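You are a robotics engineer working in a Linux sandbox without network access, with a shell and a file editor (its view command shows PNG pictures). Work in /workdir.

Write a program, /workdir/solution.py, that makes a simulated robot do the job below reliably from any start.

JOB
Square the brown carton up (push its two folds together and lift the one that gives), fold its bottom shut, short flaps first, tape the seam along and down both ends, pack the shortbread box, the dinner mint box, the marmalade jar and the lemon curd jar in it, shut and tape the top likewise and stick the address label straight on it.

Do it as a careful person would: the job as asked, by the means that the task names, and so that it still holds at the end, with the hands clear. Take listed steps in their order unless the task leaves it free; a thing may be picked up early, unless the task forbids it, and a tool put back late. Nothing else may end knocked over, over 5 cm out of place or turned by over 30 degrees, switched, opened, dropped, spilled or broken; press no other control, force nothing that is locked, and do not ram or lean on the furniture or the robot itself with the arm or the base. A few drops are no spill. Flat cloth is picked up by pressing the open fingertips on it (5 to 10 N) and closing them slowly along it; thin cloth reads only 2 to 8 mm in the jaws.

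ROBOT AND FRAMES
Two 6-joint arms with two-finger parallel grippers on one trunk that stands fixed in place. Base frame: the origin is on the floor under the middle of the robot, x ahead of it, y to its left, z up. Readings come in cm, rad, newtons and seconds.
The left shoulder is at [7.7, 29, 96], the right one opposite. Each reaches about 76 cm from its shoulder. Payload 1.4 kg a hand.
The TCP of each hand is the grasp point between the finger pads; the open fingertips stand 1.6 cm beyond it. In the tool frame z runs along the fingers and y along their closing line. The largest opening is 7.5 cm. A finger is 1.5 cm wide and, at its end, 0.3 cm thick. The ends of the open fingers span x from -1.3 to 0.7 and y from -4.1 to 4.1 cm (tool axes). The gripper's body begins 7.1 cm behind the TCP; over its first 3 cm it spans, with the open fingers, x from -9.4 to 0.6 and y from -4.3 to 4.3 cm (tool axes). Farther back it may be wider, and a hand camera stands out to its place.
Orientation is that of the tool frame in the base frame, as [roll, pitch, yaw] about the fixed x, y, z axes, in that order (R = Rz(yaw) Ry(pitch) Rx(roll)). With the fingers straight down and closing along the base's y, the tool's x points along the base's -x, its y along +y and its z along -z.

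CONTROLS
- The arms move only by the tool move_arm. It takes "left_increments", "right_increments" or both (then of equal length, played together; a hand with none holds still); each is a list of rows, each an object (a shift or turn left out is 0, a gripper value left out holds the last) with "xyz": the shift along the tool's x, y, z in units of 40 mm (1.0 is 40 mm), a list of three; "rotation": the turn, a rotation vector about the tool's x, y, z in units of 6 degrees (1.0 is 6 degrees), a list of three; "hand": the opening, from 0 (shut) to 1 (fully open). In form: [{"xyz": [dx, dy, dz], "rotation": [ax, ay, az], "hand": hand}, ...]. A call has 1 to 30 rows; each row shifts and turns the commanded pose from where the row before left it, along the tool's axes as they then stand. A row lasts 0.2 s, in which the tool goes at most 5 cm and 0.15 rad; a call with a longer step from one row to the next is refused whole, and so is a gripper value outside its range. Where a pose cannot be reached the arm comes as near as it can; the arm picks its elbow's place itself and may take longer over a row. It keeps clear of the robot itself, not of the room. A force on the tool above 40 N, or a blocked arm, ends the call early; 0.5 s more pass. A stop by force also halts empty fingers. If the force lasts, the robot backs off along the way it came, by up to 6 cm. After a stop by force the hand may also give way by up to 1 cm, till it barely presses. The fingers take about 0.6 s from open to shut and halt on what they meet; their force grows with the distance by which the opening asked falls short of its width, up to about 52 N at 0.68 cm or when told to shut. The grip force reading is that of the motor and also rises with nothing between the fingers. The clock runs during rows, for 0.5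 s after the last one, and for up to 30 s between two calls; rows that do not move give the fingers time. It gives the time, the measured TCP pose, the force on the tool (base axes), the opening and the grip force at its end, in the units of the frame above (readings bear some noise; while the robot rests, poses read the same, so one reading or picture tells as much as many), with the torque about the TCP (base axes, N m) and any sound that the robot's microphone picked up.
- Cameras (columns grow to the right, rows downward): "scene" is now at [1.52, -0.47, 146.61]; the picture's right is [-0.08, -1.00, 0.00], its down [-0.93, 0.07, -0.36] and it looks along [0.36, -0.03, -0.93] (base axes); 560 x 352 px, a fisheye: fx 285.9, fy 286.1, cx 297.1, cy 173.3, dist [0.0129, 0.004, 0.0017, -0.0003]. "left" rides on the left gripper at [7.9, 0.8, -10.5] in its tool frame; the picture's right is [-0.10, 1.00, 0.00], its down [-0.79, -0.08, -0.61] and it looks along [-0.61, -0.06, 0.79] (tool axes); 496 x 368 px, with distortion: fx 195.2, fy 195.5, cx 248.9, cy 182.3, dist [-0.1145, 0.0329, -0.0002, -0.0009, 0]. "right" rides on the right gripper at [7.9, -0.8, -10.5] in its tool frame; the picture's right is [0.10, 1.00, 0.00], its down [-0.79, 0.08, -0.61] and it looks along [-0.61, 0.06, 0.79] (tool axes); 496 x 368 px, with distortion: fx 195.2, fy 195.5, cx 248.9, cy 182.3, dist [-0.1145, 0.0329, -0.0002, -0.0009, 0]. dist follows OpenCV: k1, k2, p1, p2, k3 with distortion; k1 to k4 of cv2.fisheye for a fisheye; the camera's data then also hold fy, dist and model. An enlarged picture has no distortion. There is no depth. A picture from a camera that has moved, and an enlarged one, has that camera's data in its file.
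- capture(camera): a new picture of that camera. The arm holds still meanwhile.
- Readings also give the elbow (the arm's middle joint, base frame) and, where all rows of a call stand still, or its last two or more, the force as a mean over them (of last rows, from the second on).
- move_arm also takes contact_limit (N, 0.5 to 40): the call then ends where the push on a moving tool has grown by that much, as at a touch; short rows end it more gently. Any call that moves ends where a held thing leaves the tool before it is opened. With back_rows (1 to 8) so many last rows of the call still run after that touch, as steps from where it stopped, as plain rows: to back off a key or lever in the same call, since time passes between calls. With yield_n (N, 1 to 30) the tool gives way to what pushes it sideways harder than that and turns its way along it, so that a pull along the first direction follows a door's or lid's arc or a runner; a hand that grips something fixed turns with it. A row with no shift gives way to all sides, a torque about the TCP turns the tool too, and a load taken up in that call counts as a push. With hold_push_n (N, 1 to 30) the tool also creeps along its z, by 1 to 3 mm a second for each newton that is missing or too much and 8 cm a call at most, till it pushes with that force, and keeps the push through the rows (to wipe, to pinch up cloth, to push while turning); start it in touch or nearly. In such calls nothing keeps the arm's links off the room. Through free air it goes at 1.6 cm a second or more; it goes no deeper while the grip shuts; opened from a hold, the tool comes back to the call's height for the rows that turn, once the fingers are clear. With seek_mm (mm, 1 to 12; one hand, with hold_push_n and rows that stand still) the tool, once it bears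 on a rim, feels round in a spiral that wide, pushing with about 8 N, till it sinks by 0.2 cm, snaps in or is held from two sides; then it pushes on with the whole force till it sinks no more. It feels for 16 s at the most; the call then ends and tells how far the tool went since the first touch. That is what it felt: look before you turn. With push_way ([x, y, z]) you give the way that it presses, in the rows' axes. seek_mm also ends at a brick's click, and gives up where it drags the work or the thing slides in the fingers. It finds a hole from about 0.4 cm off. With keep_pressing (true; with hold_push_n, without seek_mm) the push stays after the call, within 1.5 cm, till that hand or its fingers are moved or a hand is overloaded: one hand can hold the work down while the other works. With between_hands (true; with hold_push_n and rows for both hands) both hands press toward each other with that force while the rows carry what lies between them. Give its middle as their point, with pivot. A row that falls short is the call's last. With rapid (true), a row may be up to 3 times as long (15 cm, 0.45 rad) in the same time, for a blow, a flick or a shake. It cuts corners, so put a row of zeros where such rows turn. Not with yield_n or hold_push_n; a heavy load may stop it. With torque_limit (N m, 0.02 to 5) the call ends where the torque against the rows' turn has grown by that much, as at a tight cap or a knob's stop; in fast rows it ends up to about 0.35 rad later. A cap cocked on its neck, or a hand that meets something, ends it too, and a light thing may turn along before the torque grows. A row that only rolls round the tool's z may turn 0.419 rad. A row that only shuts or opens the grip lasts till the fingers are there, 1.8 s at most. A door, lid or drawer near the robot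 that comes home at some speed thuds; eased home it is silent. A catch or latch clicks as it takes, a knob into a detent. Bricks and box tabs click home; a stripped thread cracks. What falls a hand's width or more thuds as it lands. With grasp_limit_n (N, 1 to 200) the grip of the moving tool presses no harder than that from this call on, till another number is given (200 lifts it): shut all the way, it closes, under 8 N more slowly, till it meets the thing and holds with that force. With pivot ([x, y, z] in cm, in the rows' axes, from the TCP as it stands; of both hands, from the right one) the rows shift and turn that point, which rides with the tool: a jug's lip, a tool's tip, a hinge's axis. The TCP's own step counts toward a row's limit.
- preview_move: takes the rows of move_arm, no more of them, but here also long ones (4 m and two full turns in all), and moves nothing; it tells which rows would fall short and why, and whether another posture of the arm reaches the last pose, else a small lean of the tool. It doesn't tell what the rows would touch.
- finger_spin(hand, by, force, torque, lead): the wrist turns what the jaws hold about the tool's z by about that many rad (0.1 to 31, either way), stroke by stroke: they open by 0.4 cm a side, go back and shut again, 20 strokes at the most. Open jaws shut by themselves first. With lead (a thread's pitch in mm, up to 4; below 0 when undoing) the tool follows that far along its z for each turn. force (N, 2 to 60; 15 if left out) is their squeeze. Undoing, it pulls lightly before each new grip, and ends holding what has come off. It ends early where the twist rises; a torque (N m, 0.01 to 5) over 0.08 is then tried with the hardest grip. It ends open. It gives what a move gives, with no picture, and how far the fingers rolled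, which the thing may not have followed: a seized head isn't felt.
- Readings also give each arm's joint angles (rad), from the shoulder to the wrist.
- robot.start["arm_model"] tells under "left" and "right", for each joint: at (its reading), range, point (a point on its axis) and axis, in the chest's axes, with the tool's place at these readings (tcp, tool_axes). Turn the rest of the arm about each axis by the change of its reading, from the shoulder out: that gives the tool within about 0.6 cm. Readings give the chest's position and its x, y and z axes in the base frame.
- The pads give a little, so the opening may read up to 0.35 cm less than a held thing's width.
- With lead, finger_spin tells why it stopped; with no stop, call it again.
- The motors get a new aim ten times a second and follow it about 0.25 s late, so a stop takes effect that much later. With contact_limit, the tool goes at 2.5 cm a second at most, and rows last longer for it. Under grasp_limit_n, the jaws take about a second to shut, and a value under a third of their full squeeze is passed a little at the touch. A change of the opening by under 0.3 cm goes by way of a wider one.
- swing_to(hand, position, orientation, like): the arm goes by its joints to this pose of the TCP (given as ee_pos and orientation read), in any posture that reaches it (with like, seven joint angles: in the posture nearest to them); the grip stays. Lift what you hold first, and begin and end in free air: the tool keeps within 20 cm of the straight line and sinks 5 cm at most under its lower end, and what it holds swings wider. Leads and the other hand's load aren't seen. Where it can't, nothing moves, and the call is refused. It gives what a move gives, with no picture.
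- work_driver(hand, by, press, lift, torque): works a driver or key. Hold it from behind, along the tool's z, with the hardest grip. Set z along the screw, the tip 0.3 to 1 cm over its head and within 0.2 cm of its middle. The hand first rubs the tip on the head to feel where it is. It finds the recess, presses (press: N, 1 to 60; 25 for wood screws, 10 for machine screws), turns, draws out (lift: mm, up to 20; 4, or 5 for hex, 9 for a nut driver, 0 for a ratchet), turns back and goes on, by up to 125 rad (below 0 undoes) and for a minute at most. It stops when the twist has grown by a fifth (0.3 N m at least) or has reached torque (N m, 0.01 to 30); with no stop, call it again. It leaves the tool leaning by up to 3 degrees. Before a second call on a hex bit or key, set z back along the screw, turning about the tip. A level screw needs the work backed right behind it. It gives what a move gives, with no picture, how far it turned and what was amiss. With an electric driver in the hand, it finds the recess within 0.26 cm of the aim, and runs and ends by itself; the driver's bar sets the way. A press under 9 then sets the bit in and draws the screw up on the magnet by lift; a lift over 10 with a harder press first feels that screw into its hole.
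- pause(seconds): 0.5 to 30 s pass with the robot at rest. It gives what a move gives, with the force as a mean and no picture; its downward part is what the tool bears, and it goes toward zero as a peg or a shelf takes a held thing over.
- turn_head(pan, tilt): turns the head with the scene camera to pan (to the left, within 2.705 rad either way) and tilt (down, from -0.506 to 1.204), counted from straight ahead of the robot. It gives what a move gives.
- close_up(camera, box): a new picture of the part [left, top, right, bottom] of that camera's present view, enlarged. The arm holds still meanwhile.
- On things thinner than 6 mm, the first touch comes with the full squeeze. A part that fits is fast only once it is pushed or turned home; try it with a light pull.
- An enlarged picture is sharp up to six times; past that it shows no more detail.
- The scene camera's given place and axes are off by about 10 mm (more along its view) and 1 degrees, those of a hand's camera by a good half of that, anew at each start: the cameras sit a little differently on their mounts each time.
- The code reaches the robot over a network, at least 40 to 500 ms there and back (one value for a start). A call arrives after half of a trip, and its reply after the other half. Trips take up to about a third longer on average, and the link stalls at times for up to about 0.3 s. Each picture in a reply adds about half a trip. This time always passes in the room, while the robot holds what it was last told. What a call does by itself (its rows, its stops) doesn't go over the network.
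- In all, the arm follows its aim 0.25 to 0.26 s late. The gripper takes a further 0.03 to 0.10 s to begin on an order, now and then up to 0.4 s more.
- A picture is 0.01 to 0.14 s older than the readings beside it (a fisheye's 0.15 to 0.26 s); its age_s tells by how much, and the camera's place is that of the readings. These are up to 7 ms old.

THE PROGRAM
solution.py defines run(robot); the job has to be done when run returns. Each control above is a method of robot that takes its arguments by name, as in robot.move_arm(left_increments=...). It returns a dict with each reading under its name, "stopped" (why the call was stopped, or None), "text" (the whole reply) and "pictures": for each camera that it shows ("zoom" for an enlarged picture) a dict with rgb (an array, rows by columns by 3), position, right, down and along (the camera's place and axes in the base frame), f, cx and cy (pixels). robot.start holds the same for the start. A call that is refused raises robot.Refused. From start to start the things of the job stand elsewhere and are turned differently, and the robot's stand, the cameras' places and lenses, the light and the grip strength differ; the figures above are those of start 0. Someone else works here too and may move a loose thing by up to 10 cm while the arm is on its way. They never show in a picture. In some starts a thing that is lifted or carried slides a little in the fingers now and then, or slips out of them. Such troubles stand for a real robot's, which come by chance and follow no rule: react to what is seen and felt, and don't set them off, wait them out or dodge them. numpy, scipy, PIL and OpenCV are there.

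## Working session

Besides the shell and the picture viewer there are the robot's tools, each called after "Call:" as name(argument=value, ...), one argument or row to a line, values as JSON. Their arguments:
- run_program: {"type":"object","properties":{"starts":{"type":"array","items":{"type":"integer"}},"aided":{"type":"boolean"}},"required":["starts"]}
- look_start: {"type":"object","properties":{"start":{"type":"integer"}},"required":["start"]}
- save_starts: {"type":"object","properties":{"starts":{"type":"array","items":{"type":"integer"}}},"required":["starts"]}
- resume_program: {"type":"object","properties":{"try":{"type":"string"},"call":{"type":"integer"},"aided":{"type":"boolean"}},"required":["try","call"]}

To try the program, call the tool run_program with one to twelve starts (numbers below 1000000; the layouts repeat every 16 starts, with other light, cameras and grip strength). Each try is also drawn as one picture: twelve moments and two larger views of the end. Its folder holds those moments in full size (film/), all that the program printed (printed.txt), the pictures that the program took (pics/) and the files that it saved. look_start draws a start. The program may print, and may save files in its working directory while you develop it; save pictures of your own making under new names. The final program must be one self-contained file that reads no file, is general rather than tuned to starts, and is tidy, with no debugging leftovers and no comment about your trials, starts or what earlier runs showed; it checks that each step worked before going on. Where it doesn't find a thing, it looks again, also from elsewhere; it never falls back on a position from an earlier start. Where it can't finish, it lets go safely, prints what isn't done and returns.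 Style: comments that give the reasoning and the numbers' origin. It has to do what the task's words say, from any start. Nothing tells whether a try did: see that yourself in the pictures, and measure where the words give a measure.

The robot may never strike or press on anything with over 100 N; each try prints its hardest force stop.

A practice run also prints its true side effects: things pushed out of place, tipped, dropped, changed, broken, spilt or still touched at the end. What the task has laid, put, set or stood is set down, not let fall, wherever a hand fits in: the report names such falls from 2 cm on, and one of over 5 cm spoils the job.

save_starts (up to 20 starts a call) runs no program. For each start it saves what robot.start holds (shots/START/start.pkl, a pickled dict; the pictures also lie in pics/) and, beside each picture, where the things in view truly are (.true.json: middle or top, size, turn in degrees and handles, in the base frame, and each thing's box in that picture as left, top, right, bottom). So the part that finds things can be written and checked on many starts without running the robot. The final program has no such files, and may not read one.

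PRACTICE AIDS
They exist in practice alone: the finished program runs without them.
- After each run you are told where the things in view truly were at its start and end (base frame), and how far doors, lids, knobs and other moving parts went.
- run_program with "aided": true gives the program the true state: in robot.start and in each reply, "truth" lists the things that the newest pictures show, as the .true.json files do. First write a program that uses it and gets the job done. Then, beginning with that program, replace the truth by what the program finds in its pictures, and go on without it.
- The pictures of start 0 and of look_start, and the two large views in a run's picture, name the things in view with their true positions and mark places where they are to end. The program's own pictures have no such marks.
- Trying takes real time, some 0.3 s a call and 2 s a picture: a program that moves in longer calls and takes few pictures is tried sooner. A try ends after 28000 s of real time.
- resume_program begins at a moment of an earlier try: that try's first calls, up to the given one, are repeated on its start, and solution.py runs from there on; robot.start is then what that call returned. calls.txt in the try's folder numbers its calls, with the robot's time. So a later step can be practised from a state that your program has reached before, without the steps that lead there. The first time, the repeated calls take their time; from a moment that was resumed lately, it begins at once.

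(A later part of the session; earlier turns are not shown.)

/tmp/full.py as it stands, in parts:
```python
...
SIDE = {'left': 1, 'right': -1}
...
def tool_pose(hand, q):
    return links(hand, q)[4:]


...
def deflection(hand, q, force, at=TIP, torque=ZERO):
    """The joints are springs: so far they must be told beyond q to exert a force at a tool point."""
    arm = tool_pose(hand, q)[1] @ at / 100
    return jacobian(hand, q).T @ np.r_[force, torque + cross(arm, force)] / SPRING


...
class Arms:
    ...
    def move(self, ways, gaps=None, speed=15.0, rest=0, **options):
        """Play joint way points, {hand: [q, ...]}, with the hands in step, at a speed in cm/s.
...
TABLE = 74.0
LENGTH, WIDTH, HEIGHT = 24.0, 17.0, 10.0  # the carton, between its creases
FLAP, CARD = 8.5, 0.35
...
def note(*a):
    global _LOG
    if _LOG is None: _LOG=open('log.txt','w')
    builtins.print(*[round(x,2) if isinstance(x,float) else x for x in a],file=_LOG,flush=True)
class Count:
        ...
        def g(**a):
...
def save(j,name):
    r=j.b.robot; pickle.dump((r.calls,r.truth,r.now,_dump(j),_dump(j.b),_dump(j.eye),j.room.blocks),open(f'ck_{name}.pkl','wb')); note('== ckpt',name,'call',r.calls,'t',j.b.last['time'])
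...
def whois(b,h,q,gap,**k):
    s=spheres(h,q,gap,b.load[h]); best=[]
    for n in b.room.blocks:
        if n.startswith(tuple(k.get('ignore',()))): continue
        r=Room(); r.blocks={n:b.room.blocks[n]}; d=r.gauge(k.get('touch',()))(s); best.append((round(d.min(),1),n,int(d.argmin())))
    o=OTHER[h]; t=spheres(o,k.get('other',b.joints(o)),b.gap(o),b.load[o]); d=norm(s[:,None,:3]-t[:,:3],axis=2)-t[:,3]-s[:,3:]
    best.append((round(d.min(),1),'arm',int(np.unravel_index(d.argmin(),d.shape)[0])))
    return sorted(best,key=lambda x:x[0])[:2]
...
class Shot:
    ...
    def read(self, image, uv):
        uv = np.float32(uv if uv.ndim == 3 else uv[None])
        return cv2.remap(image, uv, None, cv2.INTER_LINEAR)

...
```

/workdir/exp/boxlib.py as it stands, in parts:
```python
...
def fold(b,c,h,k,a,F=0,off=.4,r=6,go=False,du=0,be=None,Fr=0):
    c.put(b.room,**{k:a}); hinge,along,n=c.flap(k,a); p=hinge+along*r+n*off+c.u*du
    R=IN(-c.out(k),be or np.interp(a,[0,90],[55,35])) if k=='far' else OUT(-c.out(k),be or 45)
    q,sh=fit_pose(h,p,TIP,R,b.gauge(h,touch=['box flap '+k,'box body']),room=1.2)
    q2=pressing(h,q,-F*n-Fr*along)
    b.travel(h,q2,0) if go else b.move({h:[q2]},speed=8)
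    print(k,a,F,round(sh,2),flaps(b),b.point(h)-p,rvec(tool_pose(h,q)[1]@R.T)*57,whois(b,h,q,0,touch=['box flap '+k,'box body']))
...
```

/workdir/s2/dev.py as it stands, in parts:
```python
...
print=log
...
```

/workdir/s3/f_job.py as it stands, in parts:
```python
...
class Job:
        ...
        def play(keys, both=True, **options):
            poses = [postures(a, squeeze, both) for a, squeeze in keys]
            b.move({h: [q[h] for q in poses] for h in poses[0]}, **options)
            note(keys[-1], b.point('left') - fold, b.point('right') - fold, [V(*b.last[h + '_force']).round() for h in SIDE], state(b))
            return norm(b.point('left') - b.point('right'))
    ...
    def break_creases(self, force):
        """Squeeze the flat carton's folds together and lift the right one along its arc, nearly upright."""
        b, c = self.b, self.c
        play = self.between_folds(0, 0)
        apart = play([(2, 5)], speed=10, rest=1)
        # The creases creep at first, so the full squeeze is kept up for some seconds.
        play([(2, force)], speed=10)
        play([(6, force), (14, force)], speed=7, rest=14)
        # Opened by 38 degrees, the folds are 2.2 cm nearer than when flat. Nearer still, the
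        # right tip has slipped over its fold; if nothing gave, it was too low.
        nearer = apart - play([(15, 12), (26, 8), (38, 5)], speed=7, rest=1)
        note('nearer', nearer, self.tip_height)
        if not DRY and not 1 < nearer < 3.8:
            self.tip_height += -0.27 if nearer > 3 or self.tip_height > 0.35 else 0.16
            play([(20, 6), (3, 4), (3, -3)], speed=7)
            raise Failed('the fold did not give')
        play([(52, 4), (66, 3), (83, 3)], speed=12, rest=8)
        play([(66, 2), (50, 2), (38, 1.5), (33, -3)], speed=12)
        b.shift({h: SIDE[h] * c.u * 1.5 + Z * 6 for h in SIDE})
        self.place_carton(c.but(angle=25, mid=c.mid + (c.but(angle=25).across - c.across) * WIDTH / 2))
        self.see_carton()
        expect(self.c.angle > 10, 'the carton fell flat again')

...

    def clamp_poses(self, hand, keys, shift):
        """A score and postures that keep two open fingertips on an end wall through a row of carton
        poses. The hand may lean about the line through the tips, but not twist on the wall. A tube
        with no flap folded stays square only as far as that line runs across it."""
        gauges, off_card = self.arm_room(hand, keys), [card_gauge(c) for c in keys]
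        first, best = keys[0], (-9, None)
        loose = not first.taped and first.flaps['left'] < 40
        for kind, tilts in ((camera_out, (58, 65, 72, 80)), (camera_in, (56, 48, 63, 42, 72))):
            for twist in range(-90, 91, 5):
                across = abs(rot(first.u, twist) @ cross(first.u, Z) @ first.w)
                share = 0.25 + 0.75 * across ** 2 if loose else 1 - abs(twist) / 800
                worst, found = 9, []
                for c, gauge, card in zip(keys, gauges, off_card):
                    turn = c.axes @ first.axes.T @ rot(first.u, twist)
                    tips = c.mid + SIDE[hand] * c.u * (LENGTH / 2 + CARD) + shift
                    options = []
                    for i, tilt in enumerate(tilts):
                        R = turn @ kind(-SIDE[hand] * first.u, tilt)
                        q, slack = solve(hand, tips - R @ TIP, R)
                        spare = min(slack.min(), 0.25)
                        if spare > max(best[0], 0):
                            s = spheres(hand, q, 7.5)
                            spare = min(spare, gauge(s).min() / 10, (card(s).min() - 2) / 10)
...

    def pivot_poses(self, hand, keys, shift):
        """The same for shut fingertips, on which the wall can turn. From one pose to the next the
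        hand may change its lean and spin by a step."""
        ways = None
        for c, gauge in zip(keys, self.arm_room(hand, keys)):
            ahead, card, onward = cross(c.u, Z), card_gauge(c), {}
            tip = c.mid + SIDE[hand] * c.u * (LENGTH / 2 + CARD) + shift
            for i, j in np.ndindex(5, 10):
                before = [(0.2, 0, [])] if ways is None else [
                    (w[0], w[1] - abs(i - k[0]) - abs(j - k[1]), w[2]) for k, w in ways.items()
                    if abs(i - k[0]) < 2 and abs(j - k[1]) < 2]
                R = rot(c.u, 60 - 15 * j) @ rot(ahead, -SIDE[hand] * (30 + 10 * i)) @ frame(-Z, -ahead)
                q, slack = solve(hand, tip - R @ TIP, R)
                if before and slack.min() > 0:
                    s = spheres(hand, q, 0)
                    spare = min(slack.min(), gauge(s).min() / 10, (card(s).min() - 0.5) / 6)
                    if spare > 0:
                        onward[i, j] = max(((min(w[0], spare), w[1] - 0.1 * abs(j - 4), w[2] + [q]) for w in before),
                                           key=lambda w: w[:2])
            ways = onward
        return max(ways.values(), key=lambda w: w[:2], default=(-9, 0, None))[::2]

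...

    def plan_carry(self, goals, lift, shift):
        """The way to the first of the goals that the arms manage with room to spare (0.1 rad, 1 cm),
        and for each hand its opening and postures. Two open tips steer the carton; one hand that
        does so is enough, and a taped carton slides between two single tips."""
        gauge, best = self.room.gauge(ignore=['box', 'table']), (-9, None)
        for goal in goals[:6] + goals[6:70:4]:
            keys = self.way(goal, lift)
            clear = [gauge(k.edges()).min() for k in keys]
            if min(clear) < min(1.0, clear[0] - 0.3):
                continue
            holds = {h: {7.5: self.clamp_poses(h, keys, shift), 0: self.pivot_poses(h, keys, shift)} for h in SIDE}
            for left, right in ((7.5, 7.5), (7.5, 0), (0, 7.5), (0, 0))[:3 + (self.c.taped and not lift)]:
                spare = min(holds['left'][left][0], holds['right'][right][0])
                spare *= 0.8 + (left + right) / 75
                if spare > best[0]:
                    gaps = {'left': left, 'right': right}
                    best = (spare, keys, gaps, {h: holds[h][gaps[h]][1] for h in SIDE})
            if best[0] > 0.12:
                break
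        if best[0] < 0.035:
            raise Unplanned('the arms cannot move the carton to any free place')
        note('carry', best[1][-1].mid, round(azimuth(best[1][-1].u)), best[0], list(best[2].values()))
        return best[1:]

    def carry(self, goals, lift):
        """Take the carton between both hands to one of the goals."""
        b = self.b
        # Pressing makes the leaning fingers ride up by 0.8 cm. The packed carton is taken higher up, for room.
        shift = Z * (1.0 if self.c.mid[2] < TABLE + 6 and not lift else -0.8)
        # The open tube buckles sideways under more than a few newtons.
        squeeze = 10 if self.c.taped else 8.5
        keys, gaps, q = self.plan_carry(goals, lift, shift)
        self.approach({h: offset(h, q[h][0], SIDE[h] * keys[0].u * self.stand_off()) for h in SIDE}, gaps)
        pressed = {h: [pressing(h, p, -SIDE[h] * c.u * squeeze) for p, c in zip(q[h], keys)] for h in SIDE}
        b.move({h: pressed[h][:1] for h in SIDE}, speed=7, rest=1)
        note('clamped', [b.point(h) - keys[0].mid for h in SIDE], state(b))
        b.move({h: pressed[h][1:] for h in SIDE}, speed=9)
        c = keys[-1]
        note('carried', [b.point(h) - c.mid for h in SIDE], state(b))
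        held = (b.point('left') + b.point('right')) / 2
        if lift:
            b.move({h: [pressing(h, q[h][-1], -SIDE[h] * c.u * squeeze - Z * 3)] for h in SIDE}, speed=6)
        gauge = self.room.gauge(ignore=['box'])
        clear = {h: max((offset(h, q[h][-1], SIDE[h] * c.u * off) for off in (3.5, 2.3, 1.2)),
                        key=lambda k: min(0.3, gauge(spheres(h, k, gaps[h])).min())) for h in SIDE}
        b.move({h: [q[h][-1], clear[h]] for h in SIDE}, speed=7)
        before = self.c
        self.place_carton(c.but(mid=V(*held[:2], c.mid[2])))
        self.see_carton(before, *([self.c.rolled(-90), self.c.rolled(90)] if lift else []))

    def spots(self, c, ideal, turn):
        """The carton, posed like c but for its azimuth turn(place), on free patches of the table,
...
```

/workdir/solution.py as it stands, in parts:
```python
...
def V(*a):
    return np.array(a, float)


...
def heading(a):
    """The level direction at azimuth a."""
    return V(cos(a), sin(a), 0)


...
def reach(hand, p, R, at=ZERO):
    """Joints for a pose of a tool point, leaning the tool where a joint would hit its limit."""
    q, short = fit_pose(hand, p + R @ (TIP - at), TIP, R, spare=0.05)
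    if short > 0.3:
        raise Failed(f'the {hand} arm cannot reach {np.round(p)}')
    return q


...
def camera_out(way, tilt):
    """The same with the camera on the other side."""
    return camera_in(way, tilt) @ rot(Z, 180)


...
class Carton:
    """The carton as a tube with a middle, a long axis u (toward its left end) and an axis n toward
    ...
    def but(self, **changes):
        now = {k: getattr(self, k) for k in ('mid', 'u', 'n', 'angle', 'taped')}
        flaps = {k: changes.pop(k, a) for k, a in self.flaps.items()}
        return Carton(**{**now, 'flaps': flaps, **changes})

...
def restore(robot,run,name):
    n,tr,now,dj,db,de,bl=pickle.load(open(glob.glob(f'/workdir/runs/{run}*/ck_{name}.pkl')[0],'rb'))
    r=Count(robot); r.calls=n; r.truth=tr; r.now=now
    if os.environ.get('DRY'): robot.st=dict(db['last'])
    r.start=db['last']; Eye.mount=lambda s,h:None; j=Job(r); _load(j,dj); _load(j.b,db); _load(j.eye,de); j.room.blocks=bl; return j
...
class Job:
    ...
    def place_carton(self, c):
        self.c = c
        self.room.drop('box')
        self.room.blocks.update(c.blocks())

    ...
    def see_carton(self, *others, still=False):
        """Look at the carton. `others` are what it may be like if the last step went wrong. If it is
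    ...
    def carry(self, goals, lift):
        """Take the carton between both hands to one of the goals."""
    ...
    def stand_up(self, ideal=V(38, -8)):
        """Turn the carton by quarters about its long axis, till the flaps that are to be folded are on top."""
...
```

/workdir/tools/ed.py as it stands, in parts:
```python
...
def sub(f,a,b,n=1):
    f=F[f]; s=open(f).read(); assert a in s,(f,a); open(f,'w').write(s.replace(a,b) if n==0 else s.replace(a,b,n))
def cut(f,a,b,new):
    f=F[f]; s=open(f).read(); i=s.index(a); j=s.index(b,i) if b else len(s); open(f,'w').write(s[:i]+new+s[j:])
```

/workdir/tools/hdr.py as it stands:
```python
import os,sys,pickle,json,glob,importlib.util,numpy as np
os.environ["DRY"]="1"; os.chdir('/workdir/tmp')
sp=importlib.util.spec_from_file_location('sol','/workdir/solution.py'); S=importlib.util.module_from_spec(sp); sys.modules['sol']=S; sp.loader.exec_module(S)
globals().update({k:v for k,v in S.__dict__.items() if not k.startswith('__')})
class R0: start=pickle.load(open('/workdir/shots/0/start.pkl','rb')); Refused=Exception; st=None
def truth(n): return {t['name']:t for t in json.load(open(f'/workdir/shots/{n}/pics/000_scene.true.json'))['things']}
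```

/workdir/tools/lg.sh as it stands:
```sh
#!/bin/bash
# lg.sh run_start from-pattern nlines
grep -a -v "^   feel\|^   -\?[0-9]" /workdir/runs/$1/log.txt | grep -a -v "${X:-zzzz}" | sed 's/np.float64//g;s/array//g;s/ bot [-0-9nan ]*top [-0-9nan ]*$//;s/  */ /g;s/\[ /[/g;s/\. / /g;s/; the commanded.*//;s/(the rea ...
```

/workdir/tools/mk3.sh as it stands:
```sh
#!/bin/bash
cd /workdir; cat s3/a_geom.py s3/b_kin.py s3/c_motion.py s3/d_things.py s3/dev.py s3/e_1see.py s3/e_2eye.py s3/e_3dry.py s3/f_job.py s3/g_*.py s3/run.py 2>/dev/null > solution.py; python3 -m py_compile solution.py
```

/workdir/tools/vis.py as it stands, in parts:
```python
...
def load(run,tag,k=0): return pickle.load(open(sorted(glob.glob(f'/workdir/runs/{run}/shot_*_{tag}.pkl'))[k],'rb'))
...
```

```bash
cd /workdir; cat > tmp/e1.py <<'E'
exec(open('/workdir/tools/ed.py').read())
cut('f',"        # The creases creep at first","        note('nearer'","""        # The creases creep at first, so the full squeeze is kept up for some seconds. It is eased
        # within the same call: an arm that ends one 15 cm behind its command counts as blocked.
        play([(2, 18)], speed=10)
        play([(2, force), (6, force)] + [(14, force)] * 16 + [(14, 18)], speed=8.5)
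        # Opened by 38 degrees, the folds are 2.2 cm nearer than when flat; that takes 5 to 7 N. Much
        # nearer, the right tip has slipped over its fold. If nothing gave, it was too low.
        nearer = apart - play([(15, 12), (26, 8), (38, 5)], speed=7, rest=1)
        if nearer < 1.4:
            nearer = apart - play([(38, 7)], speed=7, rest=4)
""")
sub('f',"not 1 < nearer < 3.8","not 1 < nearer < 4.5")
sub('f',"def clamp_poses(self, hand, keys, shift):","def clamp_poses(self, hand, keys, spot):")
sub('f',"def pivot_poses(self, hand, keys, shift):","def pivot_poses(self, hand, keys, spot):")
sub('f',"tips = c.mid + SIDE[hand] * c.u * (LENGTH / 2 + CARD) + shift","tips = spot(hand, c)")
sub('f',"tip = c.mid + SIDE[hand] * c.u * (LENGTH / 2 + CARD) + shift","tip = spot(hand, c)")
sub('f',"def plan_carry(self, goals, lift, shift):","def plan_carry(self, goals, lift):")
sub('f',"""        gauge, best = self.room.gauge(ignore=['box', 'table']), (-9, None)
        for goal in goals[:6]""","""        # Pressing makes the leaning fingers ride up by 0.8 cm. The packed carton is taken higher up, for room.
        up = 1.0 if self.c.mid[2] < TABLE + 6 and not lift else -0.8
        # A tube that is out of square is met toward its sharp corners, so that the squeeze rights it.
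        skew = np.clip((90 - self.c.angle) / 12, -1.8, 1.8)

        def spot(hand, c):
            return c.mid + SIDE[hand] * (c.u * (LENGTH / 2 + CARD) - c.w * skew) + Z * up

        gauge, best = self.room.gauge(ignore=['box', 'table']), (-9, None)
        for goal in goals[:6]""")
sub('f',"self.clamp_poses(h, keys, shift), 0: self.pivot_poses(h, keys, shift)","self.clamp_poses(h, keys, spot), 0: self.pivot_poses(h, keys, spot)")
sub('f',"""        # Pressing makes the leaning fingers ride up by 0.8 cm. The packed carton is taken higher up, for room.
        shift = Z * (1.0 if self.c.mid[2] < TABLE + 6 and not lift else -0.8)
""","")
sub('f',"self.plan_carry(goals, lift, shift)","self.plan_carry(goals, lift)")
E
python3 tmp/e1.py; cat tools/ed.py; grep -n "nearer" s3/f_job.py; sed -n '228,236p' runs/071_start17/calls.txt | tr '\n' ';'; grep -a -n "AGAIN stand" -A14 runs/071_start17/log.txt | head -20 | cut -c1-120
```

```text
import os,re
os.chdir('/workdir/s3')
F={'a':'a_geom.py','b':'b_kin.py','c':'c_motion.py','d':'d_things.py','dev':'dev.py','see':'e_1see.py','eye':'e_2eye.py','dry':'e_3dry.py','f':'f_job.py','flaps':'g_1flaps.py','tape':'g_2tape.py','pack':'g_3pack.py','label':'g_4label.py','run':'run.py'}
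def sub(f,a,b,n=1):
    f=F[f]; s=open(f).read(); assert a in s,(f,a); open(f,'w').write(s.replace(a,b) if n==0 else s.replace(a,b,n))
def cut(f,a,b,new):
    f=F[f]; s=open(f).read(); i=s.index(a); j=s.index(b,i) if b else len(s); open(f,'w').write(s[:i]+new+s[j:])
277:        # Opened by 38 degrees, the folds are 2.2 cm nearer than when flat; that takes 5 to 7 N. Much
278:        # nearer, the right tip has slipped over its fold. If nothing gave, it was too low.
279:        nearer = apart - play([(15, 12), (26, 8), (38, 5)], speed=7, rest=1)
280:        if nearer < 1.4:
281:            nearer = apart - play([(38, 7)], speed=7, rest=4)
282:        note('nearer', nearer, self.tip_height)
283:        if not DRY and not 1 < nearer < 4.5:
284:            self.tip_height += -0.27 if nearer > 3 or self.tip_height > 0.35 else 0.16
228 340.9 s move_arm;229 341.0 s close_up;230 344.5 s pause;231 346.3 s move_arm;232 353.3 s move_arm;233 353.5 s close_up;234 353.8 s close_up;235 354.0 s close_up;236 354.2 s capture;165:AGAIN stand_up the carton would not stand up square
166-  see#233 0.92 [30.3 -8.1 87.3] 116 n1 a59 [2, -1, -1, 0] | err [-0.2 -0.1 -0.3] 1 a60 [2, 1, 0, 0] res 0.0
167-  thing 237 label 0.51 [62.3 -4.7 81.5] [ 9.5 17.8 -0. ] (-97.0, 0)
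168-carry [38.  -8.  87.3] 90 0.18 [0, 7.5]
169-  approach 0.93 0.02
170-clamped [array([-4.6, 10.3,  1.3]), array([  6. , -11.5,  -0.4])] | C[21.9, -12.4, 87.6] y-62.0 t90 wall 82 bot 1 1 
171-carried [array([-0.5,  9.5,  0.9]), array([ -0.5, -11.3,  -0.6])] | C[23.3, -8.1, 87.6] y-63.0 t90 wall 62 bot 1 1 n
172-  see#247 0.91 [31.8 -8.2 87.3] 117 n1 a62 [2, -1, -1, 0] | err [-0.2 -0.1 -0.3] 0 a62 [1, 1, -1, 0] res 0.0
173-carry [38.  -8.  87.3] 90 0.17 [0, 7.5]
174-  approach 0.9 0.05
175-clamped [array([-5. ,  9.8,  1.5]), array([  6.4, -11.3,  -0.6])] | C[23.2, -12.8, 87.6] y-58.0 t90 wall 78 bot 1 1 
176-carried [array([-0.4,  9.6,  1. ]), array([ -0.6, -11.2,  -0.6])] | C[22.7, -9.1, 87.6] y-60.0 t90 wall 67 bot 1 1 n
177-  see#253 0.89 [31.3 -8.3 87.3] 120 n1 a66 [1, 0, -1, 0] | err [-0.1 -0.2 -0.3] 1 a67 [1, 1, 0, 0] res 0.1
178-carry [38.  -8.  87.3] 90 0.16 [0, 7.5]
179-  approach 0.89 0.16
--
198:AGAIN stand_up the carton would not stand up square
199-  see#282 0.92 [32.4 -8.3 87.3] 115 n1 a60 [2, -1, -1, 0] | err [-0.1 -0.1 -0.3] 0 a61 [2, 1, 0, 0] res 0.0
200-  thing 286 label 0.51 [62.3 -4.7 81.5] [ 9.5 17.8 -0. ] (-97.0, 0)
201-carry [38.  -8.  87.3] 90 0.18 [0, 7.5]
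```

```bash
cd /workdir; cat > tools/mkx.sh <<'E'
#!/bin/bash
cd /workdir; tools/mk3.sh; cat $1 >> solution.py; python3 -m py_compile solution.py
E
chmod +x tools/mkx.sh; cat > tmp/x1.py <<'E'

def run(robot):
    job = restore(robot,'071_start17',1); b=job.b; b.last=robot.start
    for h in SIDE: b.told[h]=reach(h, V(30, 42 * SIDE[h], 102), camera_out(X, 35))
    job.place_carton(Carton(V(30.3,-8.1,87.3),heading(116),Z,59.))
    job.see_carton()
    try:
        job.carry([job.c.but(angle=90)],0)
        job.stand_up()
    except Failed as e: note('FAILED',e)
    print(open('log.txt').read()[-2500:])
E
tools/mkx.sh tmp/x1.py
```

```text
(no output)
```

Call:
resume_program(
  try="071_start17",
  call=233,
  aided=true,
)

```text
start 17: the program ran to its end; ended at 365 s after 7 calls; force stops 0; side effects: none; picture: runs/072_start17/film.png
truly, at the start (base frame, cm): brown carton middle [29.8, -2.9, 74.2], turned -79.0 degrees; shortbread box middle [52.0, 7.8, 75.8], turned 9.0 degrees; brown carton inside top [25.4, -3.8, 82.8], turned -79.0 degrees; dinner mint box middle [53.9, 29.1, 75.5], turned 102.0 degrees; marmalade jar middle [28.0, 18.0, 77.0], turned -62.0 degrees; lemon curd jar middle [40.3, 28.2, 77.0], turned -79.0 degrees; address label middle [52.8, -22.5, 81.5], turned -97.0 degrees; brown carton back wall middle [33.2, -19.5, 75.2], turned to 178.0 degrees (shut 90.0, open 0.0); brown carton back bottom flap middle [24.0, -21.4, 75.2], turned to 0.0 degrees (shut 90.0, open 0.0); brown carton back top flap middle [42.4, -17.7, 75.2], turned to 0.0 degrees (shut 90.0, open 0.0); brown carton left wall middle [29.1, 0.5, 74.9], turned to 2.0 degrees (shut 90.0, open 0.0); brown carton front bottom flap middle [20.6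, -4.8, 74.2], turned to 0.0 degrees (shut 90.0, open 0.0); brown carton front top flap middle [39.0, -1.0, 74.2], turned to 0.0 degrees (shut 90.0, open 0.0); brown carton left bottom flap middle [20.3, -1.2, 74.9], turned to 0.0 degrees (shut 90.0, open 0.0); brown carton left top flap middle [37.9, 2.3, 74.9], turned to 0.0 degrees (shut 90.0, open 0.0); microwave power dial middle [43.0, 46.7, 110.4], turned to 180.0 degrees (shut 0.0, open 180.0)
truly, at the end (base frame, cm): brown carton middle [21.8, -12.8, 87.6], turned -64.0 degrees; shortbread box middle [48.3, 16.5, 75.8], turned -20.0 degrees; brown carton inside top [29.6, -9.0, 92.1], turned -64.0 degrees; dinner mint box middle [53.9, 29.1, 75.5], turned 102.0 degrees; marmalade jar middle [30.4, 24.4, 77.0], turned -66.0 degrees; lemon curd jar middle [40.3, 28.2, 77.0], turned -79.0 degrees; address label middle [52.8, -22.5, 81.5], turned -97.0 degrees; brown carton left wall middle [24.3, 1.8, 87.6], turned to 89.1 degrees (shut 90.0, open 0.0); brown carton right wall middle [35.0, -20.0, 87.6], turned to 89.1 degrees (shut 90.0, open 0.0); brown carton left bottom flap middle [24.3, 1.8, 96.6], turned to 1.1 degrees (shut 90.0, open 0.0); brown carton right top flap middle [34.9, -20.0, 78.7], turned to 1.0 degrees (shut 90.0, open 0.0); brown carton left top flap middle [24.3, 1.8, 78.7], turned to 1.1 degrees (shut 90.0, open 0.0); brown carton right bottom flap middle [34.9, -20.0, 96.6], turned to 0.8 degrees (shut 90.0, open 0.0); brown carton back wall middle [37.5, -5.4, 87.6], turned to 90.9 degrees (shut 90.0, open 0.0); label feeder middle [55.4, -22.8, 77.7], turned -97.0 degrees; brown carton back top flap middle [37.5, -5.4, 78.3], turned to -1.1 degrees (shut 90.0, open 0.0)
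truly, parts that move: brown carton back wall turns from 90 (shut) to 0 (open) degrees: 178 at the start, 45 to 178 on the way, 90.9 at the end; brown carton back bottom flap turns from 90 (shut) to 0 (open) degrees: 0 at the start, 0 to 0 on the way, 0 at the end; brown carton back top flap turns from 90 (shut) to 0 (open) degrees: 0 at the start, -1.1 to 0.9 on the way, -1.1 at the end; brown carton left wall turns from 90 (shut) to 0 (open) degrees: 2 at the start, 2 to 135 on the way, 89.1 at the end; brown carton front bottom flap turns from 90 (shut) to 0 (open) degrees: 0 at the start, -0.5 to 0.6 on the way, 0.4 at the end; brown carton front top flap turns from 90 (shut) to 0 (open) degrees: 0 at the start, -0.8 to 1.3 on the way, -0.7 at the end; brown carton left bottom flap turns from 90 (shut) to 0 (open) degrees: 0 at the start, 0 to 8 on the way, 1.1 at the end; brown carton left top flap turns from 90 (shut) to 0 (open) degrees: 0 at the start, 0 to 2.6 on the way, 1.1 at the end
  see#186 0.91 [30.3 -8.1 87.3] 116 n1 a59 [2, -1, 6, 0] | err [-0.1 -0.1 -0.3] 1 a60 [2, 1, 0, 0] res 0.0
carry [30.3 -8.1 87.3] 116 0.18 [0, 7.5]
  approach 0.93 0.02
  force 189 [array([-9., 22., 12.]), array([  8., -15.,   3.])]
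clamped [array([-6.2,  9.6,  1.4]), array([  7.7, -10.9,  -0.2])] | C[22.2, -13.3, 87.6] y-64.0 t90 wall 90 bot 1 1 0 0 top 1 1 nan nan
carried [array([-6.2,  9.6,  1.4]), array([  7.6, -10.9,  -0.3])] | C[22.2, -13.3, 87.6] y-64.0 t90 wall 90 bot 1 1 0 0 top 1 1 nan nan
  see#192 0.91 [29.7 -9.3 87.3] 117 n1 a89 [-1, 1, 0, 0] | err [ 0.  -0.2 -0.3] 1 a89 [1, 1, 0, 0] res 0.0
```

```bash
cd /workdir; sed -i '/job.carry(\[job.c/d' tmp/x1.py; sed -i 's/        job.stand_up()/        job.stand_up(); job.fold_flaps(135)/; s/-2500:/-3500:/' tmp/x1.py; sed -i 's/    print(open.*/    pass/' tmp/x1.py; tools/mkx.sh tmp/x1.py
```

```text
(no output)
```

Call:
resume_program(
  try="071_start17",
  call=233,
  aided=true,
)

```text
start 17: the program ran to its end; ended at 422 s after 37 calls; force stops 0; side effects: none; picture: runs/073_start17/film.png
truly, at the start (base frame, cm): brown carton middle [29.8, -2.9, 74.2], turned -79.0 degrees; shortbread box middle [52.0, 7.8, 75.8], turned 9.0 degrees; brown carton inside top [25.4, -3.8, 82.8], turned -79.0 degrees; dinner mint box middle [53.9, 29.1, 75.5], turned 102.0 degrees; marmalade jar middle [28.0, 18.0, 77.0], turned -62.0 degrees; lemon curd jar middle [40.3, 28.2, 77.0], turned -79.0 degrees; address label middle [52.8, -22.5, 81.5], turned -97.0 degrees; brown carton back wall middle [33.2, -19.5, 75.2], turned to 178.0 degrees (shut 90.0, open 0.0); brown carton back bottom flap middle [24.0, -21.4, 75.2], turned to 0.0 degrees (shut 90.0, open 0.0); brown carton back top flap middle [42.4, -17.7, 75.2], turned to 0.0 degrees (shut 90.0, open 0.0); brown carton left wall middle [29.1, 0.5, 74.9], turned to 2.0 degrees (shut 90.0, open 0.0); brown carton front bottom flap middle [20.6, -4.8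, 74.2], turned to 0.0 degrees (shut 90.0, open 0.0); brown carton front top flap middle [39.0, -1.0, 74.2], turned to 0.0 degrees (shut 90.0, open 0.0); brown carton left bottom flap middle [20.3, -1.2, 74.9], turned to 0.0 degrees (shut 90.0, open 0.0); brown carton left top flap middle [37.9, 2.3, 74.9], turned to 0.0 degrees (shut 90.0, open 0.0); microwave power dial middle [43.0, 46.7, 110.4], turned to 180.0 degrees (shut 0.0, open 180.0)
truly, at the end (base frame, cm): brown carton middle [21.5, -8.2, 87.6], turned -63.0 degrees; shortbread box middle [48.3, 16.5, 75.8], turned -20.0 degrees; brown carton inside top [29.3, -4.3, 92.1], turned -63.0 degrees; dinner mint box middle [53.9, 29.1, 75.5], turned 102.0 degrees; marmalade jar middle [30.4, 24.4, 77.0], turned -66.0 degrees; lemon curd jar middle [40.3, 28.2, 77.0], turned -79.0 degrees; address label middle [52.8, -22.5, 81.5], turned -97.0 degrees; brown carton right wall middle [35.6, -19.3, 87.6], turned to 60.8 degrees (shut 90.0, open 0.0); brown carton left wall middle [24.8, 2.5, 87.6], turned to 60.8 degrees (shut 90.0, open 0.0); brown carton right top flap middle [35.6, -19.3, 78.7], turned to 1.0 degrees (shut 90.0, open 0.0); brown carton right bottom flap middle [35.6, -19.3, 96.6], turned to 0.8 degrees (shut 90.0, open 0.0); brown carton left top flap middle [24.8, 2.4, 78.7], turned to 1.0 degrees (shut 90.0, open 0.0); brown carton left bottom flap middle [24.8, 2.4, 96.6], turned to 1.1 degrees (shut 90.0, open 0.0); brown carton back wall middle [38.9, -8.7, 87.6], turned to 119.2 degrees (shut 90.0, open 0.0); brown carton back top flap middle [38.8, -8.7, 78.3], turned to 0.5 degrees (shut 90.0, open 0.0); brown carton back bottom flap middle [38.9, -8.7, 97.0], turned to 0.0 degrees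 (shut 90.0, open 0.0)
truly, parts that move: brown carton back wall turns from 90 (shut) to 0 (open) degrees: 178 at the start, 89.5 to 178 on the way, 119.2 at the end; brown carton back bottom flap turns from 90 (shut) to 0 (open) degrees: 0 at the start, 0 to 0 on the way, 0 at the end; brown carton back top flap turns from 90 (shut) to 0 (open) degrees: 0 at the start, 0 to 0.5 on the way, 0.5 at the end; brown carton left wall turns from 90 (shut) to 0 (open) degrees: 2 at the start, 2 to 90.5 on the way, 60.8 at the end; brown carton front bottom flap turns from 90 (shut) to 0 (open) degrees: 0 at the start, 0 to 0.4 on the way, 0.4 at the end; brown carton front top flap turns from 90 (shut) to 0 (open) degrees: 0 at the start, 0 to 0 on the way, 0 at the end; brown carton left bottom flap turns from 90 (shut) to 0 (open) degrees: 0 at the start, 0 to 1.1 on the way, 1.1 at the end; brown carton left top flap turns from 90 (shut) to 0 (open) degrees: 0 at the start, 0 to 1.1 on the way, 1 at the end
```

```bash
cd /workdir; X="preview\|anchor\|thing\|^(" W=170 tools/lg.sh 073_start17 . 30; X="preview\|^roll\|  gun\|heard" W=170 tools/lg.sh 071_start22 "ckpt 11" 60 | tail -42
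```

```text
 see#186 0.91 [30.3 -8.1 87.3] 116 n1 a59 [2, -1, -1, 0] | err [-0.1 -0 -0.3] 1 a60 [2, 1, 0, 0] res 0.0
carry [36 -8 87.3] 90 0.18 [0, 7.5]
 approach 0.94 0.06
clamped [([-6.3, 9.5, 1.5]), ([7.7, -10.9, -0.3])] | C[22.1, -13.3, 87.6] y-63.0 t90 wall 88
carried [([-1.8, 10.6, 0.3]), ([1.7, -11.4, -0.4])] | C[21.4, -7.9, 87.7] y-64.0 t90 wall 61
 see#192 0.89 [29.9 -8.3 87.3] 116 n1 a61 [2, -1, -1, 0] | err [-0.1 -0 -0.3] 1 a62 [1, 1, 0, 0] res 0.0
carry [36 -8 87.3] 90 0.18 [0, 7.5]
 approach 0.89 0.03
 force 195 [([-10., 23., 13.]), ([7., -14., 4.])]
clamped [([-6.3, 9.4, 1.5]), ([7.9, -10.9, -0.3])] | C[22.1, -13.5, 87.6] y-63.0 t90 wall 90
carried [([-1.9, 10.7, 0.4]), ([1.8, -11.4, -0.3])] | C[21.5, -8.0, 87.6] y-64.0 t90 wall 61
 see#198 0.90 [30 -8.4 87.3] 117 n1 a61 [2, -1, -1, 0] | err [-0.1 -0 -0.3] 0 a61 [1, 1, 0, 0] res 0.1
carry [36 -8 87.3] 90 0.18 [0, 7.5]
 approach 0.91 0.1
 force 201 [([-10., 23., 11.]), ([8., -16., 4.])]
clamped [([-6.5, 9.3, 1.5]), ([7.8, -10.9, -0.2])] | C[22.1, -13.7, 87.6] y-63.0 t90 wall 90
carried [([-1.8, 10.4, 0.6]), ([1.8, -11.5, -0.3])] | C[21.5, -8.1, 87.6] y-63.0 t90 wall 61
 see#204 0.90 [30 -8.4 87.3] 117 n1 a60 [2, -1, -1, 0] | err [-0.1 -0 -0.3] 1 a61 [1, 1, 0, 0] res 0.0
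carry [36 -8 87.3] 90 0.18 [0, 7.5]
 approach 0.92 0.05
 force 207 [([-10., 23., 13.]), ([8., -15., 4.])]
clamped [([-6.4, 9.3, 1.7]), ([7.9, -10.8, -0.3])] | C[22.4, -13.8, 87.6] y-63.0 t90 wall 90
carried [([-2 , 10.5, 0.4]), ([1.8, -11.5, -0.3])] | C[21.6, -8.1, 87.6] y-63.0 t90 wall 60
 see#210 0.91 [30 -8.5 87.3] 117 n1 a60 [2, -1, -1, 0] | err [-0.1 -0 -0.3] 1 a60 [1, 1, 0, 0] res 0.1
carry [36 -8 87.3] 90 0.17 [0, 7.5]
 approach 0.93 0.03
 force 213 [([-10., 23., 12.]), ([9., -14., 4.])]
clamped [([-6.4, 9.2, 1.5]), ([8.1, -10.9, -0.2])] | C[22.5, -13.9, 87.6] y-62.0 t90 wall 90
carried [([-1.8, 10.4, 0.4]), ([1.7, -11.3, -0.3])] | C[21.6, -7.9, 87.6] y-63.0 t90 wall 60
 see#216 0.90 [30.1 -8.3 87.3] 117 n1 a60 [2, -1, -1, 0] | err [-0.1 -0 -0.3] 0 a61 [1, 1, 0, 0] res 0.1
carry [36 -8 87.3] 90 0.18 [0, 7.5]
== ckpt 11 call 315 t 741.8
work 2.0 50 1.26 -1.06
gun gap 2.19
shut [-1.4 -5 1.4] [6.4 -0.1 -7.7] -251.54 | C[50.4, 8.7, 79.2] y-36.0 t90 wall 90
 see#326 0.89 [45.3 1.8 78.8] 144 n1 a90 [90, 90, 90, 90] | err [-0 0.2 -0.4] -0 a90 [90, 90, 90, 87] res 0.0
 see#359 0.94 [45.4 1.8 78.8] 144 n1 a90 [90, 84, 97, 89] | err [0 0.1 -0.4] -0 a90 [90, 84, 90, 89] res 0.0
tape [1.0, 1.0]
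== ckpt 12 call 360 t 846.7
 thing 363 gun 0.56 [50.4 -38.5 76.9] [1 -1.1 -1.7] (54.0, 36)
STOP 367 stopped in row 2 (right hand): the force on the tool passed its limit at 40 N (t [0.0, 0.0]
AGAIN put_gun_back stopped in row 2 (right hand): the force on the tool passed its limit at 40 N 
anchor right [-0 -0 0.] {'left'}
 see#372 0.93 [45.4 1.8 78.8] 144 n1 a90 [90, 83, 99, 88] | err [0 0.1 -0.4] -0 a90 [90, 83, 90, 88] res 0.0
 thing 375 gun 0.5 [50.9 -39.4 76.9] [1 -1.3 -1.7] (59.0, 36)
 thing 379 gun 0.5 [50.9 -39.4 76.9] [1 -1.3 -1.7] (59.0, 36)
 thing 385 gun 0.5 [50.9 -39.4 76.9] [1 -1.3 -1.7] (59.0, 36)
gun gap 0.0
AGAIN put_gun_back the tape gun is not in the hand
 see#393 0.94 [45.4 1.7 78.8] 144 n1 a90 [90, 83, 100, 88] | err [0 0.1 -0.4] -0 a90 [90, 83, 90, 88] res 0.0
anchor left [0 0 0.1] set()
 thing 403 gun 0.48 [49.8 -39.5 76.9] [-1 -0.3 -1.7] (65.0, 35)
 thing 413 gun 0.5 [49.9 -39.5 76.9] [-0.9 -0.3 -1.7] (65.0, 35)
 thing 425 gun 0.49 [49.9 -39.5 76.9] [-0.9 -0.3 -1.7] (65.0, 35)
FAILED the gun was not found
```

```bash
cd /workdir; ls runs/072_start17/film runs/072_start17/pics | tr '\n' ' '; cat > tmp/acr2.py <<'E'
exec(open('/workdir/tools/hdr.py').read())
import builtins
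S.note=lambda *a:None
j=restore(R0(),'071_start17',1); j.place_carton(Carton(V(30.3,-8.1,87.3),heading(116),Z,59.))
keys,gaps,q=j.plan_carry(j.spots(j.c.but(angle=90),V(36,-8),lambda p:90),0)
for h in SIDE:
  for k,c in zip(q[h],keys):
    p,R=tool_pose(h,k); d=deflection(h,k,-SIDE[h]*c.u*8.5); pp=tool_pose(h,k+d)[0]
    builtins.print(h,p,R[:,2]*10,R[:,0]*10,np.round(k,2).tolist(),'cmd',pp-p,whois(j.b,h,k,gaps[h],ignore=['box'])[0])
E
tools/mk3.sh; python3 tmp/acr2.py
```

```text
runs/072_start17/film: 00_0s.png 01_21s.png 02_38s.png 03_65s.png 04_88s.png 05_106s.png 06_136s.png 07_163s.png 08_205s.png 09_255s.png 10_309s.png 11_365s.png  runs/072_start17/pics: 272_zoom.json 272_zoom.png 273_zoom.json 273_zoom.png 275_zoom.json 275_zoom.png 280_zoom.json 280_zoom.png left [22.8  3.1 87.6] [ 2.8 -5.8 -7.7] [-9.  -4.4 -0. ] [0.76, -0.15, 2.64, -0.02, 1.35, 1.29] cmd [ 2.6 -2.9  4. ] (3.3, 'deck', 47)
left [28.4  4.5 87.6] [ 1.4 -6.3 -7.7] [-9.7 -2.2  0. ] [0.53, 0.09, 2.38, 0.15, 1.08, 0.88] cmd [ 1.5 -2.5  2.6] (5.7, 'deck', 56)
left [34.2  5.3 87.6] [ 0.  -6.4 -7.7] [-10.  -0.  -0.] [0.41, 0.37, 1.99, 0.46, 0.94, 0.51] cmd [ 0.1 -2.5  1.8] (9.9, 'deck', 56)
right [ 37.7 -19.6  87.3] [-2.8  7.9 -5.5] [-3.7  4.4  8.2] [-0.12, 0.84, 1.58, 1.31, 0.72, 0.63] cmd [-1.2  1.5  0.8] (2.2, 'label feeder', 15)
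right [ 37.8 -20.9  87.3] [-0.9  8.3 -5.5] [-2.7  5.1  8.2] [-0.2, 0.71, 1.81, 1.05, 0.65, 0.83] cmd [-0.9  1.5  0.7] (2.5, 'label feeder', 15)
right [ 37.7 -21.7  87.2] [ 0.8  8.9 -4.5] [-1.5  4.5  8.8] [-0.27, 0.66, 2.01, 0.81, 0.49, 0.99] cmd [-0.6  1.3  0.5] (3.3, 'label feeder', 15)
```

```bash
cd /workdir; for r in 071_start13 071_start14 071_start15 071_start16 071_start21 071_start22; do echo -n "$r: "; grep -a "^carry\|^clamped\|^carried\|== ckpt \(2\|5\|6\|10\) " runs/$r/log.txt | sed 's/array//g' | python3 -c "
import sys,re
for l in sys.stdin:
    if l.startswith('=='): print('||',end=' ')
    elif l.startswith('carry'): print(''.join('T' if float(x) else 'p' for x in re.findall(r'\[([0-9., ]*)\]$',l.strip())[0].split(',')),end=':')
    else:
        v=[[float(x) for x in g.split(',')] for g in re.findall(r'\(\[([^]]*)\]\)',l)[:2]]; print(f'{v[0][2]},{v[1][2]}',end='>' if l[1]=='l' else '  ')
print()"; done
```

```text
071_start13: Tp:-0.2,-0.5>0.9,0.8  Tp:0.6,-0.4>0.5,-0.6  || Tp:-0.2,-0.4>-0.3,-0.4  || Tp:0.2,-0.7>1.7,1.4  Tp:-0.2,-0.1>1.3,-0.2  || || Tp:1.8,1.2>1.7,1.4  Tp:2.2,1.0>2.3,1.0  Tp:2.3,1.0>2.3,1.0  
071_start14: Tp:0.3,-0.6>0.2,0.0  Tp:0.9,-0.3>0.7,-0.3  || Tp:0.3,-0.2>0.7,-1.0  || Tp:0.7,-0.7>-0.1,1.2  pT:0.1,-0.4>-0.2,0.2  || || Tp:1.7,1.7>2.5,0.6  
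071_start15: Tp:0.3,-0.6>0.7,-0.3  || TT:0.2,-0.7>0.5,-0.3  || Tp:0.6,-1.0>0.2,0.5  Tp:-0.2,-0.5>0.4,-0.5  || || Tp:2.0,1.4>2.3,1.7  Tp:2.7,0.8>2.7,0.8  
071_start16: Tp:-0.4,-0.5>0.4,0.5  Tp:-0.8,-0.4>-0.2,-0.6  || Tp:-0.1,-0.1>0.5,-0.2  || Tp:0.5,-0.7>-0.3,1.1  Tp:-0.2,-0.2>0.4,-0.3  || || Tp:2.2,1.6>2.8,1.6  Tp:2.6,1.2>2.7,1.3  Tp:2.7,1.2>2.6,1.5  
071_start21: Tp:-0.5,-0.4>0.6,-0.2  || Tp:0.0,-0.1>0.7,-0.7  || Tp:0.5,-0.6>-0.0,0.6  pT:0.3,-0.5>-0.2,-0.5  pT:0.1,-0.2>0.5,-0.1  || || Tp:1.9,1.8>2.4,1.3  
071_start22: Tp:-0.1,-0.5>0.5,-0.1  || Tp:0.2,-0.3>0.6,-0.1  || Tp:0.6,-0.7>0.5,0.5  Tp:-0.2,-0.2>1.0,0.1  || || Tp:2.1,1.5>2.1,1.8  
```

```bash
cd /workdir; cat > tmp/e1.py <<'E'
exec(open('/workdir/tools/ed.py').read())
sub('f',"        b.move({h: pressed[h][:1] for h in SIDE}, speed=7, rest=1)","""        # Touch first: a pressing command also lies higher up, and the tips would stick where they land.
        b.move({h: [q[h][0], pressed[h][0]] for h in SIDE}, speed=7, rest=1)""")
sub('f',"""        # Pressing makes the leaning fingers ride up by 0.8 cm. The packed carton is taken higher up, for room.
        up = 1.0 if self.c.mid[2] < TABLE + 6 and not lift else -0.8""","""        # The packed carton is taken above its middle, for room.
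        up = 1.4 if self.c.mid[2] < TABLE + 6 and not lift else -0.3""")
E
python3 tmp/e1.py; grep -a "stand \|   gun\|gun hover\|thing.*gun" runs/071_start22/log.txt | cut -c1-130 | head -32; python3 - <<'E'
import pickle,glob,numpy as np
from PIL import Image
ims=[]
for n in ('318_zoom','354_zoom','361_zoom','363_zoom'):
    pic,tr,last,bl=pickle.load(open(f'/workdir/runs/071_start22/shot_{n}.pkl','rb'))
    ims.append(Image.fromarray(np.array(pic['rgb'])).resize((480,360))); t=tr.get('red tape gun'); print(n,t and {k:t[k] for k in ('centre','yaw','tilt','foot_top_z') if k in t})
W=Image.new('RGB',(960,720))
for i,im in enumerate(ims): W.paste(im,(i%2*480,i//2*360))
W.save('/workdir/tmp/v.png')
E
```

```text
  gun hover 0.94 [-0. -0. -0.]
stand 5.5 [ 62.1 -33.5  76.9] 42.63
   gun 0.97 moved [-0.2  0.6 -0.4] [-2.  0.  1.] err [-0.1  0.2 -0.2]
  gun hover 0.91 [0. 0. 0.]
   gun 0.85 moved [ 0.5 -0.4 -1. ] [-2. -1. -1.] err [ 0.2  0.1 -0.2]
   gun 0.86 moved [ 0.2 -0.3 -0.1] [-0. -0. -0.] err [ 0.3 -0.1 -0.5]
   gun 0.85 moved [ 0.1 -0.  -0.1] [-0. -0. -0.] err [ 0.3 -0.1 -0.4]
   gun 0.82 moved [-0.2  0.2  0.1] [ 0.  1. -0.] err [ 0.4 -0.1 -0.5]
   gun 0.76 moved [0.3 0.2 0.2] [ 0. -1. -0.] err [ 0.4  0.1 -0.4]
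   gun 0.78 moved [-0.6 -0.1 -0.2] [-1.  1. -0.] err [ 0.3 -0.2 -0.1]
   gun 0.95 moved [-0.   0.8 -0.4] [-2. -1. -1.] err [ 0.1 -0.1 -0.4]
  gun hover 0.95 [-0. -0. -0.]
   gun 0.84 moved [ 0.4  0.3 -0.9] [-1. -2. -1.] err [-0.   0.2 -0.2]
   gun 0.82 moved [ 0.4 -0.2 -0.4] [-1. -1.  0.] err [ 0.5 -0.  -0.5]
   gun 0.85 moved [0. 0. 0.] [-0.  0. -0.] err [ 0.4 -0.  -0.5]
   gun 0.78 moved [-0.3  0.   0.1] [-0.  1.  0.] err [ 0.3  0.1 -0.6]
   gun 0.83 moved [ 0.3  0.1 -0.1] [ 0. -0.  1.] err [ 0.3  0.1 -0.9]
   gun 0.76 moved [-0.6 -0.  -0.2] [-1. -1. -1.] err [ 0.4 -0.1 -0.3]
   gun 0.94 moved [-0.4  1.3 -0.1] [-1. -1. -1.] err [ 0.1  0.1 -0.2]
  thing 363 gun 0.56 [ 50.4 -38.5  76.9] [ 1.  -1.1 -1.7] (54.0, 36)
  gun hover 0.59 [-0.  0. -0.]
  thing 375 gun 0.5 [ 50.9 -39.4  76.9] [ 1.  -1.3 -1.7] (59.0, 36)
  thing 379 gun 0.5 [ 50.9 -39.4  76.9] [ 1.  -1.3 -1.7] (59.0, 36)
  gun hover 0.54 [-0.  0. -0.]
  thing 385 gun 0.5 [ 50.9 -39.4  76.9] [ 1.  -1.3 -1.7] (59.0, 36)
  thing 403 gun 0.48 [ 49.8 -39.5  76.9] [-1.  -0.3 -1.7] (65.0, 35)
  thing 413 gun 0.5 [ 49.9 -39.5  76.9] [-0.9 -0.3 -1.7] (65.0, 35)
  gun hover 0.44 [ 1.7 -0.8 -0. ]
  thing 425 gun 0.49 [ 49.9 -39.5  76.9] [-0.9 -0.3 -1.7] (65.0, 35)
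318_zoom {'centre': [48.5, -38.9, 76.9], 'yaw': 44.0, 'tilt': 0, 'foot_top_z': [74.0, 79.8]}
354_zoom {'centre': [49.0, -36.1, 83.4], 'yaw': 45.0, 'tilt': 5, 'foot_top_z': [79.3, 87.6]}
361_zoom {'centre': [49.4, -37.4, 78.6], 'yaw': 54.0, 'tilt': 36, 'foot_top_z': [69.3, 88.0]}
363_zoom {'centre': [49.4, -37.4, 78.6], 'yaw': 54.0, 'tilt': 36, 'foot_top_z': [69.3, 88.0]}
```

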